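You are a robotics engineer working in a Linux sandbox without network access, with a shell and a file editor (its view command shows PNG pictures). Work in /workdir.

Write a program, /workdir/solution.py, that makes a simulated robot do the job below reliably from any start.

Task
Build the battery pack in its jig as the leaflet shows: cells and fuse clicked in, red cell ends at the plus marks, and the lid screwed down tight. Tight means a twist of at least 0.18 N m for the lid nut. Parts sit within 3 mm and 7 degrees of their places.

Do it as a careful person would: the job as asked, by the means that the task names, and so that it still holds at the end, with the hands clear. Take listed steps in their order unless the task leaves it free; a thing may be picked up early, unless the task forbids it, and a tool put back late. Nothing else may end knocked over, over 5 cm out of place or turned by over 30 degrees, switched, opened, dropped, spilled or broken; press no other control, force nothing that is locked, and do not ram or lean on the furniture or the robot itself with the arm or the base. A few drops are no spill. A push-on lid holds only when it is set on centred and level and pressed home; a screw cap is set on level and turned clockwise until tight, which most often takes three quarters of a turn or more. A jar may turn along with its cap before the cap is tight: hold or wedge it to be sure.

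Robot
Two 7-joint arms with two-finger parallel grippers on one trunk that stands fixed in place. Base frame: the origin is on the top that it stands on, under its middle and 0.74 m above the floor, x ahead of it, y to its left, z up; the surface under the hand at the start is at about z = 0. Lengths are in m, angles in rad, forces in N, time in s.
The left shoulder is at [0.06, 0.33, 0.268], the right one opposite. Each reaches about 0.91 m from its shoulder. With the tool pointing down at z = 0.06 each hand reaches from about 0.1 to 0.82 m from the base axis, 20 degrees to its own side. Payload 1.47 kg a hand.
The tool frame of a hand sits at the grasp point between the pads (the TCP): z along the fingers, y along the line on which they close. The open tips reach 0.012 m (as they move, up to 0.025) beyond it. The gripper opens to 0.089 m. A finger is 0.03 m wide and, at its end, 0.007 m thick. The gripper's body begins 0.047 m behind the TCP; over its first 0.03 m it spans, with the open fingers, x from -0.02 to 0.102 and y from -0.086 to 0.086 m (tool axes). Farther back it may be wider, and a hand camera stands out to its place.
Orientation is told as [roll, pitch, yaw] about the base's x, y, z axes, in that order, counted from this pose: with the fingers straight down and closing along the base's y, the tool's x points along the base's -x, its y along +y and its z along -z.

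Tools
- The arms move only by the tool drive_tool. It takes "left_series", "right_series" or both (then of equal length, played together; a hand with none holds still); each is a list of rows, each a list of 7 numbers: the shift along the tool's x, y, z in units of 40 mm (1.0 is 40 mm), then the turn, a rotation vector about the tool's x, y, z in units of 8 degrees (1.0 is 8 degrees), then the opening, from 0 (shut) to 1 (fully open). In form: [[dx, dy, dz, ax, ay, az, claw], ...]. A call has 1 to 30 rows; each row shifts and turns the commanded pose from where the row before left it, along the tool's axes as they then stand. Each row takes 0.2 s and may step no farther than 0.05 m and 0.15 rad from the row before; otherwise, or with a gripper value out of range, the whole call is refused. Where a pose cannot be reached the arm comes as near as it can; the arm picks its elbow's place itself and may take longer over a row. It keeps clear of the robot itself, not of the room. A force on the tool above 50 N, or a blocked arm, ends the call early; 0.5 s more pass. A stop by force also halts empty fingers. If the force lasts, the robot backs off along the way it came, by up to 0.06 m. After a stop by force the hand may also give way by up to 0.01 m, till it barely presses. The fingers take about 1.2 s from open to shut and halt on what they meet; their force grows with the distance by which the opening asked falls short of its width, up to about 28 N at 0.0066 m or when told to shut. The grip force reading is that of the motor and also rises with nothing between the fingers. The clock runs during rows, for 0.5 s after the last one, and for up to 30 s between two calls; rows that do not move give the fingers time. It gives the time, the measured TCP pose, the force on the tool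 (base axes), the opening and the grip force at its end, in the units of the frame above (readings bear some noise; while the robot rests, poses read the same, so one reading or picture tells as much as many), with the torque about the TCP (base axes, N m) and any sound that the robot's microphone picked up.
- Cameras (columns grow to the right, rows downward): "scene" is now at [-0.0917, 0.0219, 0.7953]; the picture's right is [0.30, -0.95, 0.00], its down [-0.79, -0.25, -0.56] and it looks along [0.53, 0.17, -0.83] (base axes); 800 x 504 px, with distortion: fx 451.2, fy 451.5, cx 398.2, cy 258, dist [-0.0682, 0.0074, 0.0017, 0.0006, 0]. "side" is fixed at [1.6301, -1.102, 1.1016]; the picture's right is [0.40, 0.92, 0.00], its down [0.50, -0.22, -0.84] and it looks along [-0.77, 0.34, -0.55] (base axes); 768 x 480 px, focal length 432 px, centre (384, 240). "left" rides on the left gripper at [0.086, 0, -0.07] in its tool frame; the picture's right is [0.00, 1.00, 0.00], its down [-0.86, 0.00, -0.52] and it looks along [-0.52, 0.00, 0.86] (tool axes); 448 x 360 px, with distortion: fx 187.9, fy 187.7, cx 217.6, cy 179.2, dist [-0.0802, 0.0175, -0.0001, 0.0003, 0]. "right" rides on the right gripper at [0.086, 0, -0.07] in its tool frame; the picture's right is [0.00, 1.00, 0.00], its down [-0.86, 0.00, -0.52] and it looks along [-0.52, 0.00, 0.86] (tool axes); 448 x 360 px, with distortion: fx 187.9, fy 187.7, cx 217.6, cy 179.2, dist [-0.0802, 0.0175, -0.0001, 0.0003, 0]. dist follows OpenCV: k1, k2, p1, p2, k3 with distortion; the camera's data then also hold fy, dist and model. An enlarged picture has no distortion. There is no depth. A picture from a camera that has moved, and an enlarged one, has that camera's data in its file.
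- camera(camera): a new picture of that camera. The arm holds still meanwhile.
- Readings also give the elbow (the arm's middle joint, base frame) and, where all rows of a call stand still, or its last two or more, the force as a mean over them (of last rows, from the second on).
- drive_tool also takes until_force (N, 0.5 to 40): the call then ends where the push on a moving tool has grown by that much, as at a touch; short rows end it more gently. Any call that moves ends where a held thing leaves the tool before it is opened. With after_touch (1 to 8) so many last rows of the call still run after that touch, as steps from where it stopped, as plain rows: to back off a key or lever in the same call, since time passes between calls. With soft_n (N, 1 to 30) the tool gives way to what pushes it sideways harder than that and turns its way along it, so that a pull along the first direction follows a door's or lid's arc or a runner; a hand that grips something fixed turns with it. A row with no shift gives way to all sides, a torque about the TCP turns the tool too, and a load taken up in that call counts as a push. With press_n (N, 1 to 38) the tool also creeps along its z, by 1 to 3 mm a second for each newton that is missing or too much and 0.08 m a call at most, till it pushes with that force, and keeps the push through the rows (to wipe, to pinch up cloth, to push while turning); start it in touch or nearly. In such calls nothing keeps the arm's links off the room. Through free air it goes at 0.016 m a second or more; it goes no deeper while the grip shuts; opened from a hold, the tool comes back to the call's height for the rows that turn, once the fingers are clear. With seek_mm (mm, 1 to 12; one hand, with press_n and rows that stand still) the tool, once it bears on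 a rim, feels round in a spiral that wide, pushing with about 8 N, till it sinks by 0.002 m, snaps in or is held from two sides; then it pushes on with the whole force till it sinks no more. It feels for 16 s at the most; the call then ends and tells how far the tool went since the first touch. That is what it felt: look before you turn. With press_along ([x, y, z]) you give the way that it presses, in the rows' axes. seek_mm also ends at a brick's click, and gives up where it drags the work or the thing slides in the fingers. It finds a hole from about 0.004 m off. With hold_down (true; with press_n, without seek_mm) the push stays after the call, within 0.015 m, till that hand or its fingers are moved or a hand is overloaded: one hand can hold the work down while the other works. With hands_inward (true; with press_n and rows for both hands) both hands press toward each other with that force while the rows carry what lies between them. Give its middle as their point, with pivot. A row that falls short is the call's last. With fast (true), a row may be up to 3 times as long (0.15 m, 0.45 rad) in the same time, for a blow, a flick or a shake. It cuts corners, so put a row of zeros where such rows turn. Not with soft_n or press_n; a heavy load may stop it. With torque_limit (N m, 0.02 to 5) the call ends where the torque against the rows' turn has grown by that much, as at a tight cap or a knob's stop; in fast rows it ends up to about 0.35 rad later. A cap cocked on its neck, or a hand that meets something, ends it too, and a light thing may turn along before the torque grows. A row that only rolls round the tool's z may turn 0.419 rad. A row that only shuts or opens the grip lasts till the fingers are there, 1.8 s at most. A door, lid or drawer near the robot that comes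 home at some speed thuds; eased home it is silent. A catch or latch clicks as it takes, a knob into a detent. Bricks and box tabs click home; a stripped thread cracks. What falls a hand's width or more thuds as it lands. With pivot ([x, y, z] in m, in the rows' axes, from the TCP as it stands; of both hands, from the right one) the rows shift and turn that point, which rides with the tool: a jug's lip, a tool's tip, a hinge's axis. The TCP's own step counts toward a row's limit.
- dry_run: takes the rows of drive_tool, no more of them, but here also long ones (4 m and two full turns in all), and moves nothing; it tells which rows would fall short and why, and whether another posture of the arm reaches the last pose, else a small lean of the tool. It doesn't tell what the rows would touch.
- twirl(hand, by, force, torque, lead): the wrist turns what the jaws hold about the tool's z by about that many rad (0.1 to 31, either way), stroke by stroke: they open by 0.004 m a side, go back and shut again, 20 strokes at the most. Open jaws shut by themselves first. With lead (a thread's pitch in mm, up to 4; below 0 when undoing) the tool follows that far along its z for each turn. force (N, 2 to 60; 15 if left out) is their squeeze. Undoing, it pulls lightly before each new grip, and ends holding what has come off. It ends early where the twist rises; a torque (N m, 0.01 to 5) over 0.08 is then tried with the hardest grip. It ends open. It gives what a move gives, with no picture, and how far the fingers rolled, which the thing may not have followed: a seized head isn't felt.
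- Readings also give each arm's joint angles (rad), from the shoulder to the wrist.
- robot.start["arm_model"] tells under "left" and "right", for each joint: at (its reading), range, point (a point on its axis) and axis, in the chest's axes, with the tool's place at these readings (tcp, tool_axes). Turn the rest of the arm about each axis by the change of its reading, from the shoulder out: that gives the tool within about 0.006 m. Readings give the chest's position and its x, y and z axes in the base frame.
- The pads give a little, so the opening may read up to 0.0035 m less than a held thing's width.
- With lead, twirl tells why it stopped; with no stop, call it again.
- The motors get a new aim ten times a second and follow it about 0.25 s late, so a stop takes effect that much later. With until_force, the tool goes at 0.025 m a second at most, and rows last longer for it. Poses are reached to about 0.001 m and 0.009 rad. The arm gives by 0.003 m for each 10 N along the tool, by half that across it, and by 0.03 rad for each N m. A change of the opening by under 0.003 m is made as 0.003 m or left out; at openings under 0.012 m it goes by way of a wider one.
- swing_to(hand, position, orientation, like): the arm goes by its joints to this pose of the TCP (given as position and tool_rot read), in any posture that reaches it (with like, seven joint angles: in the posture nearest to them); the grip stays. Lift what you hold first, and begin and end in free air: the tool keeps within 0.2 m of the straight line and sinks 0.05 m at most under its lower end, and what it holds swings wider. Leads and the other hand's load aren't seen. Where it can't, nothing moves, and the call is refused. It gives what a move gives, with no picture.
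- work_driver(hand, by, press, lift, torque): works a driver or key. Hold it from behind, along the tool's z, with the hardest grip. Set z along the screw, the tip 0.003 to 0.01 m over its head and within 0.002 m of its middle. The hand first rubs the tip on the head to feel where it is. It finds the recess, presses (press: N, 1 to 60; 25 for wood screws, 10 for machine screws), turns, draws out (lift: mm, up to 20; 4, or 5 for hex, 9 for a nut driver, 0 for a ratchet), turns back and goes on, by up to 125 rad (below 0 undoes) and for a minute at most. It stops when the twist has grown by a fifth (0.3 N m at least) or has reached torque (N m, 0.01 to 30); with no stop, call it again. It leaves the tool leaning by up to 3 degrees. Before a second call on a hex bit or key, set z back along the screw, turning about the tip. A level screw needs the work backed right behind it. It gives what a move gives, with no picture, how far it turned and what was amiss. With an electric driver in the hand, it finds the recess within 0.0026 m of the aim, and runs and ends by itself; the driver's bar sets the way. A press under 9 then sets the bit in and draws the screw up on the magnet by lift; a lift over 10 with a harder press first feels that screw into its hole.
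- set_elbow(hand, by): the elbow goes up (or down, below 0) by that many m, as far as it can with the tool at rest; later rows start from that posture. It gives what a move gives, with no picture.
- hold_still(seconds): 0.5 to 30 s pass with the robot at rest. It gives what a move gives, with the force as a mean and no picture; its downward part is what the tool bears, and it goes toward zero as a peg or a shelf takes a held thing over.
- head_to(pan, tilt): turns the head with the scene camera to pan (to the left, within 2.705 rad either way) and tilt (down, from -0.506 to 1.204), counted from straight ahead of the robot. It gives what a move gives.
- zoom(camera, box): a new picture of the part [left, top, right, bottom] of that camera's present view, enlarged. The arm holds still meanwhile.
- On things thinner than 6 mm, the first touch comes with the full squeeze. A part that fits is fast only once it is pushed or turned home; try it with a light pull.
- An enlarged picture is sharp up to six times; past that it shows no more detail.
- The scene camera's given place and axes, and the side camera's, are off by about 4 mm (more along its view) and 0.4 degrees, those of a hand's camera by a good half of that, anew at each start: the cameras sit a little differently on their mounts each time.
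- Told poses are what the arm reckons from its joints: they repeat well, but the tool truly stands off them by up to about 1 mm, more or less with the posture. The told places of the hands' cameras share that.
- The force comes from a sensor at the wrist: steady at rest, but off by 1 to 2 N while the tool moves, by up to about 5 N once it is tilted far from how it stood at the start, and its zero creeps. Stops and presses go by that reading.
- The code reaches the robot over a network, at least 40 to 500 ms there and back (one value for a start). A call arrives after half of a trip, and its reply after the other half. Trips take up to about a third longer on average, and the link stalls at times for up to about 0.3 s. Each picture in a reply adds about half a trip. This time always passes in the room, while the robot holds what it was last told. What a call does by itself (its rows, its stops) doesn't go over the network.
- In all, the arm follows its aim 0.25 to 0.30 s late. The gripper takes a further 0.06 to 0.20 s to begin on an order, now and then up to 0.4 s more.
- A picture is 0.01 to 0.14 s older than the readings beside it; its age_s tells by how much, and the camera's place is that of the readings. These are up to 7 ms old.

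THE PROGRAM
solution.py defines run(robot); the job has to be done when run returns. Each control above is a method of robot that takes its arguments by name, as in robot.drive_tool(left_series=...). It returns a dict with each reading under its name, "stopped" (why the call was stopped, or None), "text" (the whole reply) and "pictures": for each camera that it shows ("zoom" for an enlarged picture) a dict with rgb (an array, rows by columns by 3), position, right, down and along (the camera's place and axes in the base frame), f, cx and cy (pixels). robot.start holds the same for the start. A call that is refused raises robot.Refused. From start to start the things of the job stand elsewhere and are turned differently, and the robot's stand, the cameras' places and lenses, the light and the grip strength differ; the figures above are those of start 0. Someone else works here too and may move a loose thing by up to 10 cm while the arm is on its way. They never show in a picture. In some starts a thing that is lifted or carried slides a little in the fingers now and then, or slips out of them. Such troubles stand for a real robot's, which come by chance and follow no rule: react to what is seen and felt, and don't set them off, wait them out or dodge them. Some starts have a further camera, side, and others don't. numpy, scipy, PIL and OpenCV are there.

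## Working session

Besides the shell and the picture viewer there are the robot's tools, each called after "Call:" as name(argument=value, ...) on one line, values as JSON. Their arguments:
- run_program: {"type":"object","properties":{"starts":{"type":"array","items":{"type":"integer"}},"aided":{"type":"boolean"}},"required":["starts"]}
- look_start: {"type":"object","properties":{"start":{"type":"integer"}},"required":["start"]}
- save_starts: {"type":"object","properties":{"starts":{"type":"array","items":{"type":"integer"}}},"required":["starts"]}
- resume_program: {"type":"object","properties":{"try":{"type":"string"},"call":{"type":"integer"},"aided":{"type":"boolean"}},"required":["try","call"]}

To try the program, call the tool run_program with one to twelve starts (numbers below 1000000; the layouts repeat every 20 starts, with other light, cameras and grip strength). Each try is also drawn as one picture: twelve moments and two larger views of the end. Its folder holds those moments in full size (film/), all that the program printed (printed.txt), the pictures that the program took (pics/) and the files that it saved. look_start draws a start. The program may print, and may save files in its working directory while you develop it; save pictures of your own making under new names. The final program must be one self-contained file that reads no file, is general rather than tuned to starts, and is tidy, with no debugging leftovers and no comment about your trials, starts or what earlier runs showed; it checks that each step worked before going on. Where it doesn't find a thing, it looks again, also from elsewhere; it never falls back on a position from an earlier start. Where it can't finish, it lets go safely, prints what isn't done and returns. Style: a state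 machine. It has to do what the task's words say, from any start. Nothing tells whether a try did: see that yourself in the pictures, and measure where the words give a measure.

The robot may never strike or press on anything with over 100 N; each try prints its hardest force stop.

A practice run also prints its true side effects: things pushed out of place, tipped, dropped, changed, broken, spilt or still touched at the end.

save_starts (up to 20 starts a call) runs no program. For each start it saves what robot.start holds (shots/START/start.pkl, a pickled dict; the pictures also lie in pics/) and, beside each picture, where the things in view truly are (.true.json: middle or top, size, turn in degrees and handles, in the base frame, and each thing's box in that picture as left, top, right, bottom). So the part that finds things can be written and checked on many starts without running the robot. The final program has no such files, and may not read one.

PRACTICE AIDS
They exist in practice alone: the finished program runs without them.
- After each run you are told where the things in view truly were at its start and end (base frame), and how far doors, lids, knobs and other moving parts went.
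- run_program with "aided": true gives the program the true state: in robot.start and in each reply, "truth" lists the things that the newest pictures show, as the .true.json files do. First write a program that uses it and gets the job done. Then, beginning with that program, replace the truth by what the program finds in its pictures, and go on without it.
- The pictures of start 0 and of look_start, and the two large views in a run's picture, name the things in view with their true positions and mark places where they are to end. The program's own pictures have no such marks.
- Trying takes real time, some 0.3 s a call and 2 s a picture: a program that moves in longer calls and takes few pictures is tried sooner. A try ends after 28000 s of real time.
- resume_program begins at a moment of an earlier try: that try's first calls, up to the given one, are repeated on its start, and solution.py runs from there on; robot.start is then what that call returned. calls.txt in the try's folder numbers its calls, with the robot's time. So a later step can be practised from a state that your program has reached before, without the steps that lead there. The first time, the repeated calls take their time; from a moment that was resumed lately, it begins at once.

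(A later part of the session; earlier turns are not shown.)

Call:
run_program(starts=[8,9,10,11,12,13,14,15])

```text
start 8: the program ran to its end; ended at 1570 s after 809 calls; force stops 0; side effects: none; picture: runs/027_start8/film.png
truly, at the start (base frame, m): protection board middle [0.232, 0.105, 0.023], turned 180.0 degrees; output module middle [0.213, 0.185, 0.019], turned -180.0 degrees; battery case lid middle [0.487, 0.3, 0.031], turned -180.0 degrees; pack cell middle [0.747, 0.334, 0.017], turned -90.0 degrees; pack cell middle [0.747, 0.297, 0.017], turned 90.0 degrees; pack cell middle [0.747, 0.26, 0.017], turned 90.0 degrees; pack cell middle [0.747, 0.223, 0.017], turned -90.0 degrees; pack cell middle [0.747, 0.186, 0.017], turned 90.0 degrees; pack cell middle [0.747, 0.149, 0.017], turned -90.0 degrees; pack cell middle [0.747, 0.112, 0.017], turned -90.0 degrees; pack cell middle [0.747, 0.075, 0.017], turned 90.0 degrees; pack fuse middle [0.167, 0.105, 0.02], turned -180.0 degrees; lid nut middle [0.242, 0.33, 0.016], turned -180.0 degrees; lid nut middle [0.18, 0.33, 0.016], turned -180.0 degrees; lid nut middle [0.242, 0.265, 0.016], turned -180.0 degrees; lid nut middle [0.18, 0.265, 0.016], turned -180.0 degrees
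truly, at the end (base frame, m): protection board middle [0.349, 0.151, 0.024], turned 180.0 degrees; output module middle [0.309, 0.151, 0.023], turned 0.0 degrees; battery case lid middle [0.477, 0.151, 0.05], turned 180.0 degrees; pack cell middle [0.384, 0.151, 0.023], turned 179.0 degrees; pack cell middle [0.417, 0.151, 0.023], turned 180.0 degrees; pack cell middle [0.45, 0.151, 0.023], turned 180.0 degrees; pack cell middle [0.516, 0.15, 0.023], turned 180.0 degrees; pack cell middle [0.582, 0.15, 0.023], turned 179.0 degrees; pack cell middle [0.615, 0.15, 0.023], turned 180.0 degrees; pack cell middle [0.549, 0.15, 0.023], turned 180.0 degrees; pack cell middle [0.483, 0.151, 0.023], turned 180.0 degrees; pack fuse middle [0.32, 0.172, 0.024], turned 179.0 degrees; lid nut middle [0.652, 0.116, 0.045], turned 170.0 degrees; lid nut middle [0.3, 0.117, 0.045], turned 163.0 degrees; lid nut middle [0.301, 0.185, 0.045], turned 142.0 degrees; lid nut middle [0.653, 0.184, 0.045], turned -179.0 degrees
The pack is built.
clock 1569.7 calls 809 pictures 74

start 9: the program ran to its end; ended at 1485 s after 822 calls; force stops 0; side effects: none; picture: runs/027_start9/film.png
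truly, at the start (base frame, m): protection board middle [0.232, 0.105, 0.023], turned 180.0 degrees; output module middle [0.213, 0.185, 0.019], turned -180.0 degrees; battery case lid middle [0.487, 0.3, 0.031], turned -180.0 degrees; pack cell middle [0.747, 0.334, 0.017], turned -90.0 degrees; pack cell middle [0.747, 0.297, 0.017], turned 90.0 degrees; pack cell middle [0.747, 0.26, 0.017], turned 90.0 degrees; pack cell middle [0.747, 0.223, 0.017], turned -90.0 degrees; pack cell middle [0.747, 0.186, 0.017], turned 90.0 degrees; pack cell middle [0.747, 0.149, 0.017], turned -90.0 degrees; pack cell middle [0.747, 0.112, 0.017], turned -90.0 degrees; pack cell middle [0.747, 0.075, 0.017], turned 90.0 degrees; pack fuse middle [0.167, 0.105, 0.02], turned -180.0 degrees; lid nut middle [0.242, 0.33, 0.016], turned -180.0 degrees; lid nut middle [0.18, 0.33, 0.016], turned -180.0 degrees; lid nut middle [0.242, 0.265, 0.016], turned -180.0 degrees; lid nut middle [0.18, 0.265, 0.016], turned -180.0 degrees
truly, at the end (base frame, m): protection board middle [0.349, 0.15, 0.024], turned -180.0 degrees; output module middle [0.302, 0.149, 0.023], turned -180.0 degrees; battery case lid middle [0.477, 0.15, 0.05], turned -180.0 degrees; pack cell middle [0.384, 0.15, 0.023], turned -180.0 degrees; pack cell middle [0.417, 0.15, 0.023], turned -180.0 degrees; pack cell middle [0.45, 0.15, 0.023], turned -180.0 degrees; pack cell middle [0.516, 0.15, 0.023], turned -180.0 degrees; pack cell middle [0.582, 0.15, 0.023], turned -180.0 degrees; pack cell middle [0.615, 0.151, 0.023], turned 180.0 degrees; pack cell middle [0.549, 0.15, 0.023], turned -180.0 degrees; pack cell middle [0.483, 0.15, 0.023], turned -180.0 degrees; pack fuse middle [0.32, 0.171, 0.024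], turned -180.0 degrees; lid nut middle [0.653, 0.117, 0.045], turned 173.0 degrees; lid nut middle [0.301, 0.116, 0.045], turned 153.0 degrees; lid nut middle [0.301, 0.184, 0.045], turned 140.0 degrees; lid nut middle [0.653, 0.185, 0.045], turned -160.0 degrees
The pack is built.
clock 1484.8 calls 822 pictures 74

start 10: the program ran to its end; ended at 1238 s after 899 calls; force stops 1, the hardest at 55 N; side effects: bp nut2 is still touched; picture: runs/027_start10/film.png
truly, at the start (base frame, m): protection board middle [0.232, 0.105, 0.023], turned -180.0 degrees; output module middle [0.213, 0.185, 0.019], turned -180.0 degrees; battery case lid middle [0.487, 0.3, 0.031], turned -180.0 degrees; pack cell middle [0.747, 0.335, 0.017], turned -90.0 degrees; pack cell middle [0.747, 0.298, 0.017], turned 90.0 degrees; pack cell middle [0.747, 0.261, 0.017], turned 90.0 degrees; pack cell middle [0.747, 0.224, 0.017], turned -90.0 degrees; pack cell middle [0.747, 0.187, 0.017], turned 90.0 degrees; pack cell middle [0.747, 0.15, 0.017], turned -90.0 degrees; pack cell middle [0.747, 0.113, 0.017], turned -90.0 degrees; pack cell middle [0.747, 0.076, 0.017], turned 90.0 degrees; lid nut middle [0.242, 0.33, 0.016], turned -180.0 degrees; lid nut middle [0.18, 0.33, 0.016], turned -180.0 degrees; lid nut middle [0.242, 0.265, 0.016], turned -180.0 degrees; lid nut middle [0.18, 0.265, 0.016], turned -180.0 degrees; battery pack leaflet middle [0.49, -0.108, 0.133], turned -179.0 degrees
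truly, at the end (base frame, m): protection board middle [0.332, 0.186, 0.03], turned 173.0 degrees; output module middle [0.286, 0.192, 0.03], turned 173.0 degrees; battery case lid middle [0.46, 0.171, 0.054], turned 173.0 degrees; pack cell middle [0.367, 0.182, 0.029], turned 173.0 degrees; pack cell middle [0.4, 0.178, 0.028], turned 173.0 degrees; pack cell middle [0.433, 0.174, 0.028], turned 173.0 degrees; pack cell middle [0.498, 0.167, 0.026], turned 173.0 degrees; pack cell middle [0.531, 0.163, 0.026], turned 173.0 degrees; pack cell middle [0.597, 0.155, 0.025], turned 173.0 degrees; pack cell middle [0.564, 0.159, 0.025], turned 173.0 degrees; pack cell middle [0.466, 0.17, 0.027], turned 173.0 degrees; pack fuse middle [0.307, 0.21, 0.031], turned 175.0 degrees; lid nut middle [0.243, 0.33, 0.016], turned -180.0 degrees; lid nut middle [0.181, 0.33, 0.016], turned -180.0 degrees; lid nut middle [0.296, 0.226, 0.068], turned 152.0 degrees; lid nut middle [0.181, 0.265, 0.016], turned -180.0 degrees
step 10: the fingers did not close on the fuse
step 10: the hand did not get where it should: out of reach
step 11: the case is not where it was
step 12: the case is not where it was
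step 13: the nut does not go in
dev stop
clock 1237.6 calls 899 pictures 97

start 11: the program ran to its end; ended at 1480 s after 860 calls; force stops 0; side effects: none; picture: runs/027_start11/film.png
truly, at the start (base frame, m): protection board middle [0.232, 0.105, 0.023], turned -180.0 degrees; output module middle [0.213, 0.185, 0.019], turned -180.0 degrees; battery case lid middle [0.487, 0.3, 0.031], turned -180.0 degrees; pack cell middle [0.747, 0.335, 0.017], turned -90.0 degrees; pack cell middle [0.747, 0.298, 0.017], turned 90.0 degrees; pack cell middle [0.747, 0.261, 0.017], turned 90.0 degrees; pack cell middle [0.747, 0.224, 0.017], turned -90.0 degrees; pack cell middle [0.747, 0.187, 0.017], turned 90.0 degrees; pack cell middle [0.747, 0.15, 0.017], turned -90.0 degrees; pack cell middle [0.747, 0.113, 0.017], turned -90.0 degrees; pack cell middle [0.747, 0.076, 0.017], turned 90.0 degrees; pack fuse middle [0.167, 0.105, 0.02], turned -180.0 degrees; lid nut middle [0.242, 0.33, 0.016], turned -180.0 degrees; lid nut middle [0.18, 0.33, 0.016], turned -180.0 degrees; lid nut middle [0.242, 0.265, 0.016], turned -180.0 degrees; lid nut middle [0.18, 0.265, 0.016], turned -180.0 degrees
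truly, at the end (base frame, m): protection board middle [0.345, 0.152, 0.024], turned -180.0 degrees; output module middle [0.299, 0.152, 0.023], turned -180.0 degrees; battery case lid middle [0.474, 0.153, 0.05], turned -180.0 degrees; pack cell middle [0.381, 0.152, 0.023], turned 180.0 degrees; pack cell middle [0.414, 0.152, 0.023], turned 180.0 degrees; pack cell middle [0.447, 0.152, 0.023], turned -180.0 degrees; pack cell middle [0.513, 0.153, 0.023], turned 180.0 degrees; pack cell middle [0.546, 0.153, 0.023], turned 180.0 degrees; pack cell middle [0.612, 0.153, 0.023], turned 180.0 degrees; pack cell middle [0.579, 0.153, 0.023], turned 180.0 degrees; pack cell middle [0.48, 0.152, 0.023], turned -180.0 degrees; pack fuse middle [0.316, 0.173, 0.024], turned 180.0 degrees; lid nut middle [0.65, 0.119, 0.045], turned 159.0 degrees; lid nut middle [0.298, 0.118, 0.045], turned 160.0 degrees; lid nut middle [0.298, 0.186, 0.045], turned -153.0 degrees; lid nut middle [0.65, 0.187, 0.045], turned 176.0 degrees
The pack is built.
clock 1479.9 calls 860 pictures 75

start 12: the program ran to its end; ended at 1180 s after 800 calls; force stops 0; side effects: bp nut3 is still touched; picture: runs/027_start12/film.png
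truly, at the start (base frame, m): protection board middle [0.232, 0.105, 0.023], turned 180.0 degrees; output module middle [0.213, 0.185, 0.019], turned -180.0 degrees; battery case lid middle [0.487, 0.3, 0.031], turned -180.0 degrees; pack cell middle [0.747, 0.334, 0.017], turned -90.0 degrees; pack cell middle [0.747, 0.297, 0.017], turned 90.0 degrees; pack cell middle [0.747, 0.26, 0.017], turned 90.0 degrees; pack cell middle [0.747, 0.223, 0.017], turned -90.0 degrees; pack cell middle [0.747, 0.186, 0.017], turned 90.0 degrees; pack cell middle [0.747, 0.149, 0.017], turned -90.0 degrees; pack cell middle [0.747, 0.112, 0.017], turned -90.0 degrees; pack cell middle [0.747, 0.075, 0.017], turned 90.0 degrees; pack fuse middle [0.167, 0.105, 0.02], turned -180.0 degrees; lid nut middle [0.242, 0.33, 0.016], turned -180.0 degrees; lid nut middle [0.18, 0.33, 0.016], turned -180.0 degrees; lid nut middle [0.242, 0.265, 0.016], turned -180.0 degrees; lid nut middle [0.18, 0.265, 0.016], turned -180.0 degrees
truly, at the end (base frame, m): protection board middle [0.326, 0.174, 0.03], turned 175.0 degrees; output module middle [0.287, 0.177, 0.03], turned -4.0 degrees; battery case lid middle [0.455, 0.161, 0.054], turned 175.0 degrees; pack cell middle [0.361, 0.171, 0.029], turned 175.0 degrees; pack cell middle [0.394, 0.168, 0.028], turned 175.0 degrees; pack cell middle [0.427, 0.165, 0.028], turned 175.0 degrees; pack cell middle [0.493, 0.159, 0.027], turned 175.0 degrees; pack cell middle [0.558, 0.153, 0.025], turned 175.0 degrees; pack cell middle [0.591, 0.15, 0.025], turned 175.0 degrees; pack cell middle [0.526, 0.156, 0.026], turned 175.0 degrees; pack cell middle [0.46, 0.162, 0.027], turned 175.0 degrees; pack fuse middle [0.3, 0.197, 0.031],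 turned 176.0 degrees; lid nut middle [0.24, 0.331, 0.016], turned 180.0 degrees; lid nut middle [0.178, 0.331, 0.016], turned 180.0 degrees; lid nut middle [0.24, 0.266, 0.016], turned -171.0 degrees; lid nut middle [0.28, 0.208, 0.065], turned -170.0 degrees
step 13: the case is not where it was
step 13: the case is not where it was
step 13: the case is not where it was
step 13: the case is not where it was
step 13: the case is not where it was
dev stop
clock 1180.1 calls 800 pictures 90

start 13: the program ran to its end; ended at 1426 s after 847 calls; force stops 0; side effects: none; picture: runs/027_start13/film.png
truly, at the start (base frame, m): protection board middle [0.232, 0.105, 0.023], turned 180.0 degrees; output module middle [0.213, 0.185, 0.019], turned -180.0 degrees; battery case lid middle [0.487, 0.3, 0.031], turned -180.0 degrees; pack cell middle [0.747, 0.334, 0.017], turned -90.0 degrees; pack cell middle [0.747, 0.297, 0.017], turned 90.0 degrees; pack cell middle [0.747, 0.26, 0.017], turned 90.0 degrees; pack cell middle [0.747, 0.223, 0.017], turned -90.0 degrees; pack cell middle [0.747, 0.186, 0.017], turned 90.0 degrees; pack cell middle [0.747, 0.149, 0.017], turned -90.0 degrees; pack cell middle [0.747, 0.112, 0.017], turned -90.0 degrees; pack cell middle [0.747, 0.075, 0.017], turned 90.0 degrees; pack fuse middle [0.167, 0.105, 0.02], turned -180.0 degrees; lid nut middle [0.242, 0.33, 0.016], turned -180.0 degrees; lid nut middle [0.18, 0.33, 0.016], turned -180.0 degrees; lid nut middle [0.242, 0.265, 0.016], turned -180.0 degrees; lid nut middle [0.18, 0.265, 0.016], turned -180.0 degrees
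truly, at the end (base frame, m): protection board middle [0.346, 0.15, 0.024], turned 180.0 degrees; output module middle [0.299, 0.15, 0.023], turned 180.0 degrees; battery case lid middle [0.474, 0.15, 0.05], turned 180.0 degrees; pack cell middle [0.381, 0.15, 0.023], turned 180.0 degrees; pack cell middle [0.414, 0.15, 0.023], turned 180.0 degrees; pack cell middle [0.447, 0.15, 0.024], turned -180.0 degrees; pack cell middle [0.513, 0.15, 0.024], turned -180.0 degrees; pack cell middle [0.546, 0.15, 0.023], turned 180.0 degrees; pack cell middle [0.612, 0.15, 0.024], turned -180.0 degrees; pack cell middle [0.579, 0.15, 0.023], turned 180.0 degrees; pack cell middle [0.48, 0.15, 0.023], turned -180.0 degrees; pack fuse middle [0.317, 0.171, 0.024], turned 180.0 degrees; lid nut middle [0.65, 0.116, 0.045], turned 153.0 degrees; lid nut middle [0.298, 0.116, 0.045], turned 149.0 degrees; lid nut middle [0.298, 0.184, 0.045], turned 141.0 degrees; lid nut middle [0.65, 0.184, 0.045], turned -177.0 degrees
The pack is built.
clock 1426.3 calls 847 pictures 77

start 14: the program ran to its end; ended at 1449 s after 856 calls; force stops 0; side effects: none; picture: runs/027_start14/film.png
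truly, at the start (base frame, m): protection board middle [0.232, 0.105, 0.023], turned 180.0 degrees; output module middle [0.213, 0.185, 0.019], turned -180.0 degrees; battery case lid middle [0.487, 0.3, 0.031], turned -180.0 degrees; pack cell middle [0.747, 0.334, 0.017], turned -90.0 degrees; pack cell middle [0.747, 0.297, 0.017], turned 90.0 degrees; pack cell middle [0.747, 0.26, 0.017], turned 90.0 degrees; pack cell middle [0.747, 0.223, 0.017], turned -90.0 degrees; pack cell middle [0.747, 0.186, 0.017], turned 90.0 degrees; pack cell middle [0.747, 0.149, 0.017], turned -90.0 degrees; pack cell middle [0.747, 0.112, 0.017], turned -90.0 degrees; pack cell middle [0.747, 0.075, 0.017], turned 90.0 degrees; pack fuse middle [0.167, 0.105, 0.02], turned -180.0 degrees; lid nut middle [0.242, 0.33, 0.016], turned -180.0 degrees; lid nut middle [0.18, 0.33, 0.016], turned -180.0 degrees; lid nut middle [0.242, 0.265, 0.016], turned -180.0 degrees; lid nut middle [0.18, 0.265, 0.016], turned -180.0 degrees
truly, at the end (base frame, m): protection board middle [0.346, 0.153, 0.024], turned -180.0 degrees; output module middle [0.3, 0.153, 0.023], turned -180.0 degrees; battery case lid middle [0.474, 0.154, 0.05], turned -180.0 degrees; pack cell middle [0.381, 0.154, 0.023], turned 180.0 degrees; pack cell middle [0.414, 0.154, 0.024], turned -180.0 degrees; pack cell middle [0.447, 0.154, 0.023], turned -180.0 degrees; pack cell middle [0.48, 0.154, 0.023], turned 180.0 degrees; pack cell middle [0.546, 0.154, 0.024], turned 2.0 degrees; pack cell middle [0.612, 0.154, 0.023], turned -180.0 degrees; pack cell middle [0.579, 0.154, 0.023], turned -180.0 degrees; pack cell middle [0.513, 0.154, 0.024], turned -179.0 degrees; pack fuse middle [0.318, 0.174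, 0.024], turned -180.0 degrees; lid nut middle [0.65, 0.121, 0.045], turned 142.0 degrees; lid nut middle [0.298, 0.119, 0.045], turned 150.0 degrees; lid nut middle [0.298, 0.187, 0.045], turned -133.0 degrees; lid nut middle [0.65, 0.189, 0.045], turned -176.0 degrees
step 3: the part slipped out of the fingers
The pack is built.
clock 1449.1 calls 856 pictures 83

start 15: the program ran to its end; ended at 1458 s after 857 calls; force stops 0; side effects: none; picture: runs/027_start15/film.png
truly, at the start (base frame, m): protection board middle [0.232, 0.105, 0.023], turned 180.0 degrees; output module middle [0.213, 0.185, 0.019], turned -180.0 degrees; battery case lid middle [0.487, 0.3, 0.031], turned -180.0 degrees; pack cell middle [0.747, 0.334, 0.017], turned -90.0 degrees; pack cell middle [0.747, 0.297, 0.017], turned 90.0 degrees; pack cell middle [0.747, 0.26, 0.017], turned 90.0 degrees; pack cell middle [0.747, 0.223, 0.017], turned -90.0 degrees; pack cell middle [0.747, 0.186, 0.017], turned 90.0 degrees; pack cell middle [0.747, 0.149, 0.017], turned -90.0 degrees; pack cell middle [0.747, 0.112, 0.017], turned -90.0 degrees; pack cell middle [0.747, 0.075, 0.017], turned 90.0 degrees; pack fuse middle [0.167, 0.105, 0.02], turned -180.0 degrees; lid nut middle [0.242, 0.33, 0.016], turned -180.0 degrees; lid nut middle [0.18, 0.33, 0.016], turned -180.0 degrees; lid nut middle [0.242, 0.265, 0.016], turned -180.0 degrees; lid nut middle [0.18, 0.265, 0.016], turned -180.0 degrees
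truly, at the end (base frame, m): protection board middle [0.349, 0.151, 0.024], turned 180.0 degrees; output module middle [0.302, 0.151, 0.023], turned 180.0 degrees; battery case lid middle [0.476, 0.151, 0.05], turned 180.0 degrees; pack cell middle [0.383, 0.151, 0.023], turned 180.0 degrees; pack cell middle [0.416, 0.151, 0.023], turned 180.0 degrees; pack cell middle [0.449, 0.151, 0.023], turned 180.0 degrees; pack cell middle [0.515, 0.151, 0.023], turned 180.0 degrees; pack cell middle [0.548, 0.151, 0.023], turned -180.0 degrees; pack cell middle [0.614, 0.151, 0.023], turned 180.0 degrees; pack cell middle [0.581, 0.151, 0.023], turned 180.0 degrees; pack cell middle [0.482, 0.151, 0.024], turned 180.0 degrees; pack fuse middle [0.32, 0.172, 0.024], turned 180.0 degrees; lid nut middle [0.652, 0.117, 0.045], turned -180.0 degrees; lid nut middle [0.3, 0.118, 0.045], turned 154.0 degrees; lid nut middle [0.3, 0.186, 0.045], turned 138.0 degrees; lid nut middle [0.652, 0.185, 0.045], turned 167.0 degrees
The pack is built.
clock 1458.1 calls 857 pictures 76
```

```bash
cd /workdir; python3 rep.py 027
```

```text
== 027_start8 dry 0 clock 1569.7 calls 809 pictures 74
  11 slid [ 1.2 -0.3 -1. 24.3 0.1] share 0.37
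  nut retries 0
== 027_start9 dry 0 clock 1484.8 calls 822 pictures 74
  nut retries 0
== 027_start10 dry 0 clock 1237.6 calls 899 pictures 97
  10 !! pick Setback('the fingers did not close on the fuse') call 545 [163. 105. 44.]
  10 bore 5.9:1 5.9:3 5.9:8 5.9:11 5.9:17 5.9:20 5.8:26 5.7:29 4.3:29 2.5:28 0.6:29 -0.3:31 -1.0:32 -1.7:34 -2.2:38 -2.2:41 -2.2:47 [-1.8 -1.2] F
  10 !! release Setback('the hand did not get where it should: out of reach') call 611 [316. 172. 49.]
  11 insert [-0.4 0.2 4.8] [ 2.8 7.6 -1.8] False False
  11 case [ 0.7 0.4 0.3 -1.7] share 0.06
  11 !! align Setback('the case is not where it was') call 696 [311. 159. 72.]
  12 insert [-0.2 0.1 4.6] [-4.7 5.7 -0.6] False False
  12 case [ 1.1 2.1 0.2 -0.3] share 0.05
  12 !! align Setback('the case is not where it was') call 789 [474. 158. 99.]
  13 !! retry Setback('the nut does not go in') call 899 [298. 226. 90.]
  nut retries 4
== 027_start11 dry 0 clock 1479.9 calls 860 pictures 75
  14 case [ 1.7 -0.6 1. -5. ] share 0.21
  nut retries 1
== 027_start12 dry 0 clock 1180.1 calls 800 pictures 90
  13 case [-1.2 1. 0.1 -5.3] share 0.17
  13 !! align Setback('the case is not where it was') call 665 [300. 184. 83.]
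  13 case [ 0.4 -0.3 -0.1 1.3] share 0.06
  13 !! survey Setback('the case is not where it was') call 693 [170. 148. 234.]
  13 case [ 1.2 1.2 -0.3 -0.1] share 0.07
  13 !! survey Setback('the case is not where it was') call 707 [171. 185. 195.]
  13 case [-0.8 1. -0.4 2.5] share 0.16
  13 !! align Setback('the case is not where it was') call 763 [284. 207. 89.]
  13 case [-0.6 -0.3 -0.8 -6.8] share 0.21
  13 case [-0.9 0.2 -0.5 -0.5] share 0.19
  13 !! align Setback('the case is not where it was') call 800 [283. 208. 88.]
  nut retries 3
== 027_start13 dry 0 clock 1426.3 calls 847 pictures 77
  16 case [-1.9 -1.8 0.6 -0.2] share 0.24
  nut retries 3
== 027_start14 dry 0 clock 1449.1 calls 856 pictures 83
  3 !! carry Setback('the part slipped out of the fingers') call 144 [670. 173. 82.]
  nut retries 1
== 027_start15 dry 0 clock 1458.1 calls 857 pictures 76
  nut retries 2
```

```bash
cd /workdir && for s in 8 12; do echo == $s; grep -E "spot 2" runs/027_start$s/log.txt | head -7 | cut -c1-120;  sed -n '/approach step 11/,/approach step 14/p' runs/027_start$s/log.txt | head -22 | cut -c1-150; done; echo == 14; sed -n '/recover step 3/,/step 3 cell done/p' runs/027_start14/log.txt | grep -v "spot [2457]" | cut -c1-150; echo == 10; sed -n '/approach step 10/,/step 11 out/p' runs/027_start10/log.txt | grep -v "spot [257]" | cut -c1-190 | head -36
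```

```text
== 8
  spot 2 score 0.68 share 0.68 at [487.6 299.6  15.1] [   0.    0. -180.]
  spot 2 score 0.80 share 0.33 at [217.  184.5   9.2] [-0.  0. -1.]
  spot 2 score 0.67 share 0.27 at [216.6 186.4   9.4] [-0. -0. 17.]
  spot 2 score 0.66 share 0.20 at [218.9 184.8   5.2] [   0.   -0. -152.]
  spot 2 score 0.65 share 0.22 at [218.1 186.2   3.5] [ -0.  -0. -76.]
  spot 2 score 0.63 share 0.20 at [220.5 184.8   1.9] [ -0.   0. 129.]
  spot 2 score 0.71 share 0.63 at [218.7 186.6  11.1] [   4.    7. -179.]
[approach step 11 t=775 call 574]
  plan to [307. 150.  13.] pinch 0 open 30 hold [-8.  0. 15.] z [-0. -0. -1.] [ 0.  0. -1.]
  spot 2 score 0.71 share 0.63 at [218.7 186.6  11.1] [   4.    7. -179.]
  plan to [307. 150.  13.] pinch 0 open 30 hold [-8.8 -0.  14.6] z [-0.    0.08 -1.  ] [ 0.05 -0.   -1.  ]
  picked [ 0.3  0.3 -0.2] gap 18.1 q [ 1.9 -1.5 -1.4  3.  -1.4  1.6 -1.4]
  held [ 1.   0.4 -1.3  6.7  1.2] share 0.34
  slid [ 1.2 -0.3 -1.  24.3  0.1] share 0.37
  case [-0.9 -0.4 -0.3 -1.7] share 0.94
  insert [-0.3 -0.3  2.6] [-1.   0.2  2. ] False  False
  stands [-0.1 -0.4  0.8] share 0.56
step 11 output module done
[approach step 12 t=840 call 605]
  plan to [476. 150.  35.] pinch 0 open 26 hold [ 0. -0. 18.] z [-0.  0. -1.] [-0.  0. -1.]
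  spot 2 score 0.92 share 0.72 at [487.6 299.5  15.9] [  0.  -0. 180.]
  plan to [476. 150.  35.] pinch 0 open 26 hold [-0.  0. 18.] z [ 0.  0. -1.] [ 0.  0. -1.]
  picked [ 0.3 -0.1 -0.4] gap 14.1 q [ 1.8 -1.  -1.7  2.3 -1.2  1.2  0.9]
  held [-1.1 -0.1  0.3 19.3  0.9] share 0.69
  case [ 0.9  0.7  0.5 -0. ] share 0.62
  insert [-0.   0.4 -0.2] [-0.   0.4 -0.2] False : the force on the tool changed by as muc False
  stands [ 0.8 -0.2 -0.5] share 0.86
step 12 lid done
[approach step 13 t=880 call 635]
== 12
  spot 2 score 0.72 share 0.59 at [486.5 300.6  14.1] [  -0.   -0. -180.]
  spot 2 score 0.82 share 0.45 at [217.6 183.9   9.9] [ 0. -0. -1.]
  spot 2 score 0.73 share 0.62 at [217.7 185.3   9.5] [   1.    0. -179.]
  spot 2 score 0.91 share 0.71 at [487.7 300.6  16.1] [   0.    0. -180.]
[approach step 11 t=704 call 567]
  plan to [306. 150.  13.] pinch 0 open 30 hold [-8. -0. 15.] z [ 0.  0. -1.] [-0.  0. -1.]
  spot 2 score 0.73 share 0.62 at [217.7 185.3   9.5] [   1.    0. -179.]
  plan to [306. 150.  13.] pinch 0 open 30 hold [-8.1  0.  14.9] z [-0.  0. -1.] [ 0.01  0.   -1.  ]
  picked [ 0.6 -0.2  0.4] gap 17.9 q [ 1.8 -1.5 -1.4  3.  -1.4  1.6 -1.5]
  held [-1.1  0.1 -0.9 -2.7  0.4] share 0.53
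  case [ 0.6  1.3 -0.3  0.7] share 0.88
  insert [-0.8  0.5  4.8] [-0.8 -0.7  0.6] True  it sank and bears again, or is held from False
  stands [0.3 0.1 0.8] share 0.45
step 11 output module done
[approach step 12 t=762 call 604]
  plan to [477. 151.  34.] pinch 0 open 26 hold [-0.  0. 18.] z [ 0. -0. -1.] [ 0.  0. -1.]
  spot 2 score 0.91 share 0.71 at [487.7 300.6  16.1] [   0.    0. -180.]
  plan to [477. 151.  34.] pinch 0 open 26 hold [ 0.  0. 18.] z [-0.  0. -1.] [-0.  0. -1.]
  picked [-0.4 -0.2  0.2] gap 14.0 q [ 1.8 -1.  -1.7  2.3 -1.2  1.1  0.9]
  held [-1.4  0.  -0.5 22.4  5.7] share 0.70
  case [ 0.8 -0.2  0.6  1.4] share 0.62
  insert [-0.3  0.1  2.1] [-0.3  0.1  2.1] False : the force on the tool changed by as muc False
  stands [ 0.6  0.2 -2.1] share 0.88
step 12 lid done
[approach step 13 t=800 call 637]
  plan to [301. 184.  38.] pinch 0 open 37 hold [1.7 0.  5.4] z [-0.16 -0.06 -0.99] [-0.17 -0.   -0.99]
== 14
[recover step 3 t=188 call 144]
[survey step 3 t=192 call 147]
  spot 3 score 0.96 share 0.76 at [709.4 168.1  18.1] [   0.    0. -175.]
  spot 3 score 0.96 share 0.61 at [746.4 225.2  18.2] [-0.  0.  0.]
  spot 3 score 0.95 share 0.52 at [746.1 335.3  19.3] [-0.  0.  0.]
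  spot 3 score 0.95 share 0.66 at [746.4  76.8  18.7] [  -0.    0. -180.]
  spot 3 score 0.91 share 0.64 at [746.6 298.4  19.1] [  -0.   -0. -180.]
  spot 3 score 0.88 share 0.70 at [746.5 261.3  19.1] [  0.   0. 180.]
[approach step 3 t=207 call 161]
  plan to [549. 151.  24.] pinch 0 open 30 hold [-0.   0.  -6.8] z [-0. -0. -1.] [-0. -0. -1.]
  spot 3 score 0.90 share 0.70 at [709.7 167.   17.5] [   0.   -0. -175.]
  plan to [549. 151.  24.] pinch 0 open 30 hold [-0.   0.  -6.8] z [-0. -0. -1.] [-0. -0. -1.]
  picked [ 0.6 -0.  -2. ] gap 18.0 q [ 0.3  0.9 -0.   1.2  0.   1.   0.3]
  held [ 0.6  0.   1.1 15.3 -0.9] share 0.81
  case [ 0.1 -0.9  0.   2.1] share 0.61
  gauge 2.9:-0.5 3.0:-0.3 1.4:-0.3 0.8:-0.5 0.9:-0.2 -0.6:-0.4 -0.5:-0.6 -1.0:0.2 -1.2:2.3
  bore 12.3:0 10.7:-0 9.4:-0 7.7:0 6.6:1 6.2:3 5.5:6 4.4:6 2.9:5 0.6:3 [ 0.1 -0.3] True
  stands [ 0.   0.3 -0. ] share 0.78
step 3 cell done
== 10
[approach step 10 t=581 call 528]
  plan to [320. 172.  14.] pinch 0 open 17 hold [-9.6  0.  10.7] z [ 0.32 -0.   -0.95] [ 0.32  0.   -0.95]
  spot 4 score 0.84 share 0.71 at [166.8 105.    8. ] [ 0.  0. -1.]
  plan to [320. 172.  14.] pinch 0 open 17 hold [-9.6 -0.  10.7] z [ 0.32 -0.   -0.95] [ 0.32  0.   -0.95]
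  !! pick Setback('the fingers did not close on the fuse') call 545 [163. 105.  44.]
[recover step 10 t=599 call 545]
[survey step 10 t=603 call 548]
  spot 3 score 0.65 share 0.44 at [476.4 152.    8.5] [-0.  0. -0.]
  spot 3 score 0.46 share 0.18 at [476.1 157.7   8. ] [-0.  0.  3.]
  spot 3 score 0.43 share 0.15 at [476.  145.5   8. ] [ 0. -0. -3.]
  spot 3 score 0.37 share 0.44 at [476.4 152.    8.5] [-1.  0. -0.]
  spot 4 score 0.93 share 0.60 at [166.4 106.6   9.2] [  -0.   -0. -179.]
[approach step 10 t=619 call 562]
  plan to [320. 173.  14.] pinch 0 open 17 hold [-9.6  0.  10.7] z [ 0.32  0.01 -0.95] [ 0.32 -0.   -0.95]
  spot 4 score 0.86 share 0.92 at [167.2 105.5   9.3] [ 0. -0. -0.]
  plan to [320. 173.  14.] pinch 0 open 17 hold [-9.6  0.  10.7] z [ 0.32 -0.   -0.95] [ 0.32 -0.   -0.95]
  picked [ 0.1 -0.3  0. ] gap 4.9 q [ 2.3 -0.8 -1.2  3.  -1.4  1.1  2.3]
  held [-0.7  0.1 -0.3 20.8  0.2] share 0.70
  case [ 1.2 -0.4 -0.1  2.4] share 0.80
  bore 5.9:1 5.9:3 5.9:8 5.9:11 5.9:17 5.9:20 5.8:26 5.7:29 4.3:29 2.5:28 0.6:29 -0.3:31 -1.0:32 -1.7:34 -2.2:38 -2.2:41 -2.2:47 [-1.8 -1.2] False
  insert [ 0.2 -0.1  5.9] [-1.6 -1.3 -2.2] False  False
  !! release Setback('the hand did not get where it should: out of reach') call 611 [316. 172.  49.]
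[recover step 10 t=700 call 611]
[survey step 10 t=720 call 626]
  spot 3 score 0.58 share 0.36 at [474.4 153.2  11.5] [-0.  0. -0.]
  spot 3 score 0.42 share 0.32 at [474.3 152.4   9.7] [-0.  0.  0.]
  spot 3 score 0.41 share 0.35 at [474.5 153.6  12.2] [-0.  0.  0.]
  spot 3 score 0.33 share 0.13 at [474.4 143.8   8.1] [-0.  0. -3.]
  spot 3 score 0.26 share 0.44 at [474.3 153.3  11.8] [-0.  1. -0.]
  spot 4 score 0.83 share 0.61 at [167.2 110.6   8. ] [14. -4.  3.]
[approach step 10 t=735 call 640]
  plan to [318. 174.  17.] pinch 0 open 17 hold [-8.6  0.  12.4] z [ 0.31  0.25 -0.92] [ 0.26 -0.   -0.97]
  spot 4 score 0.98 share 0.83 at [166.7 105.5   9.5] [ 0. -0.  0.]
  plan to [318. 174.  17.] pinch 0 open 17 hold [-9.6 -0.  10.7] z [ 0.32  0.   -0.95] [ 0.32 -0.   -0.95]
  picked [-0.1 -0.5  0.4] gap 4.9 q [ 0.9 -0.4  0.5  3.1 -0.3  0.4  1.6]
  held [ 0.2 -0.1  0.7 -0.1 -0.1] share 0.58
```

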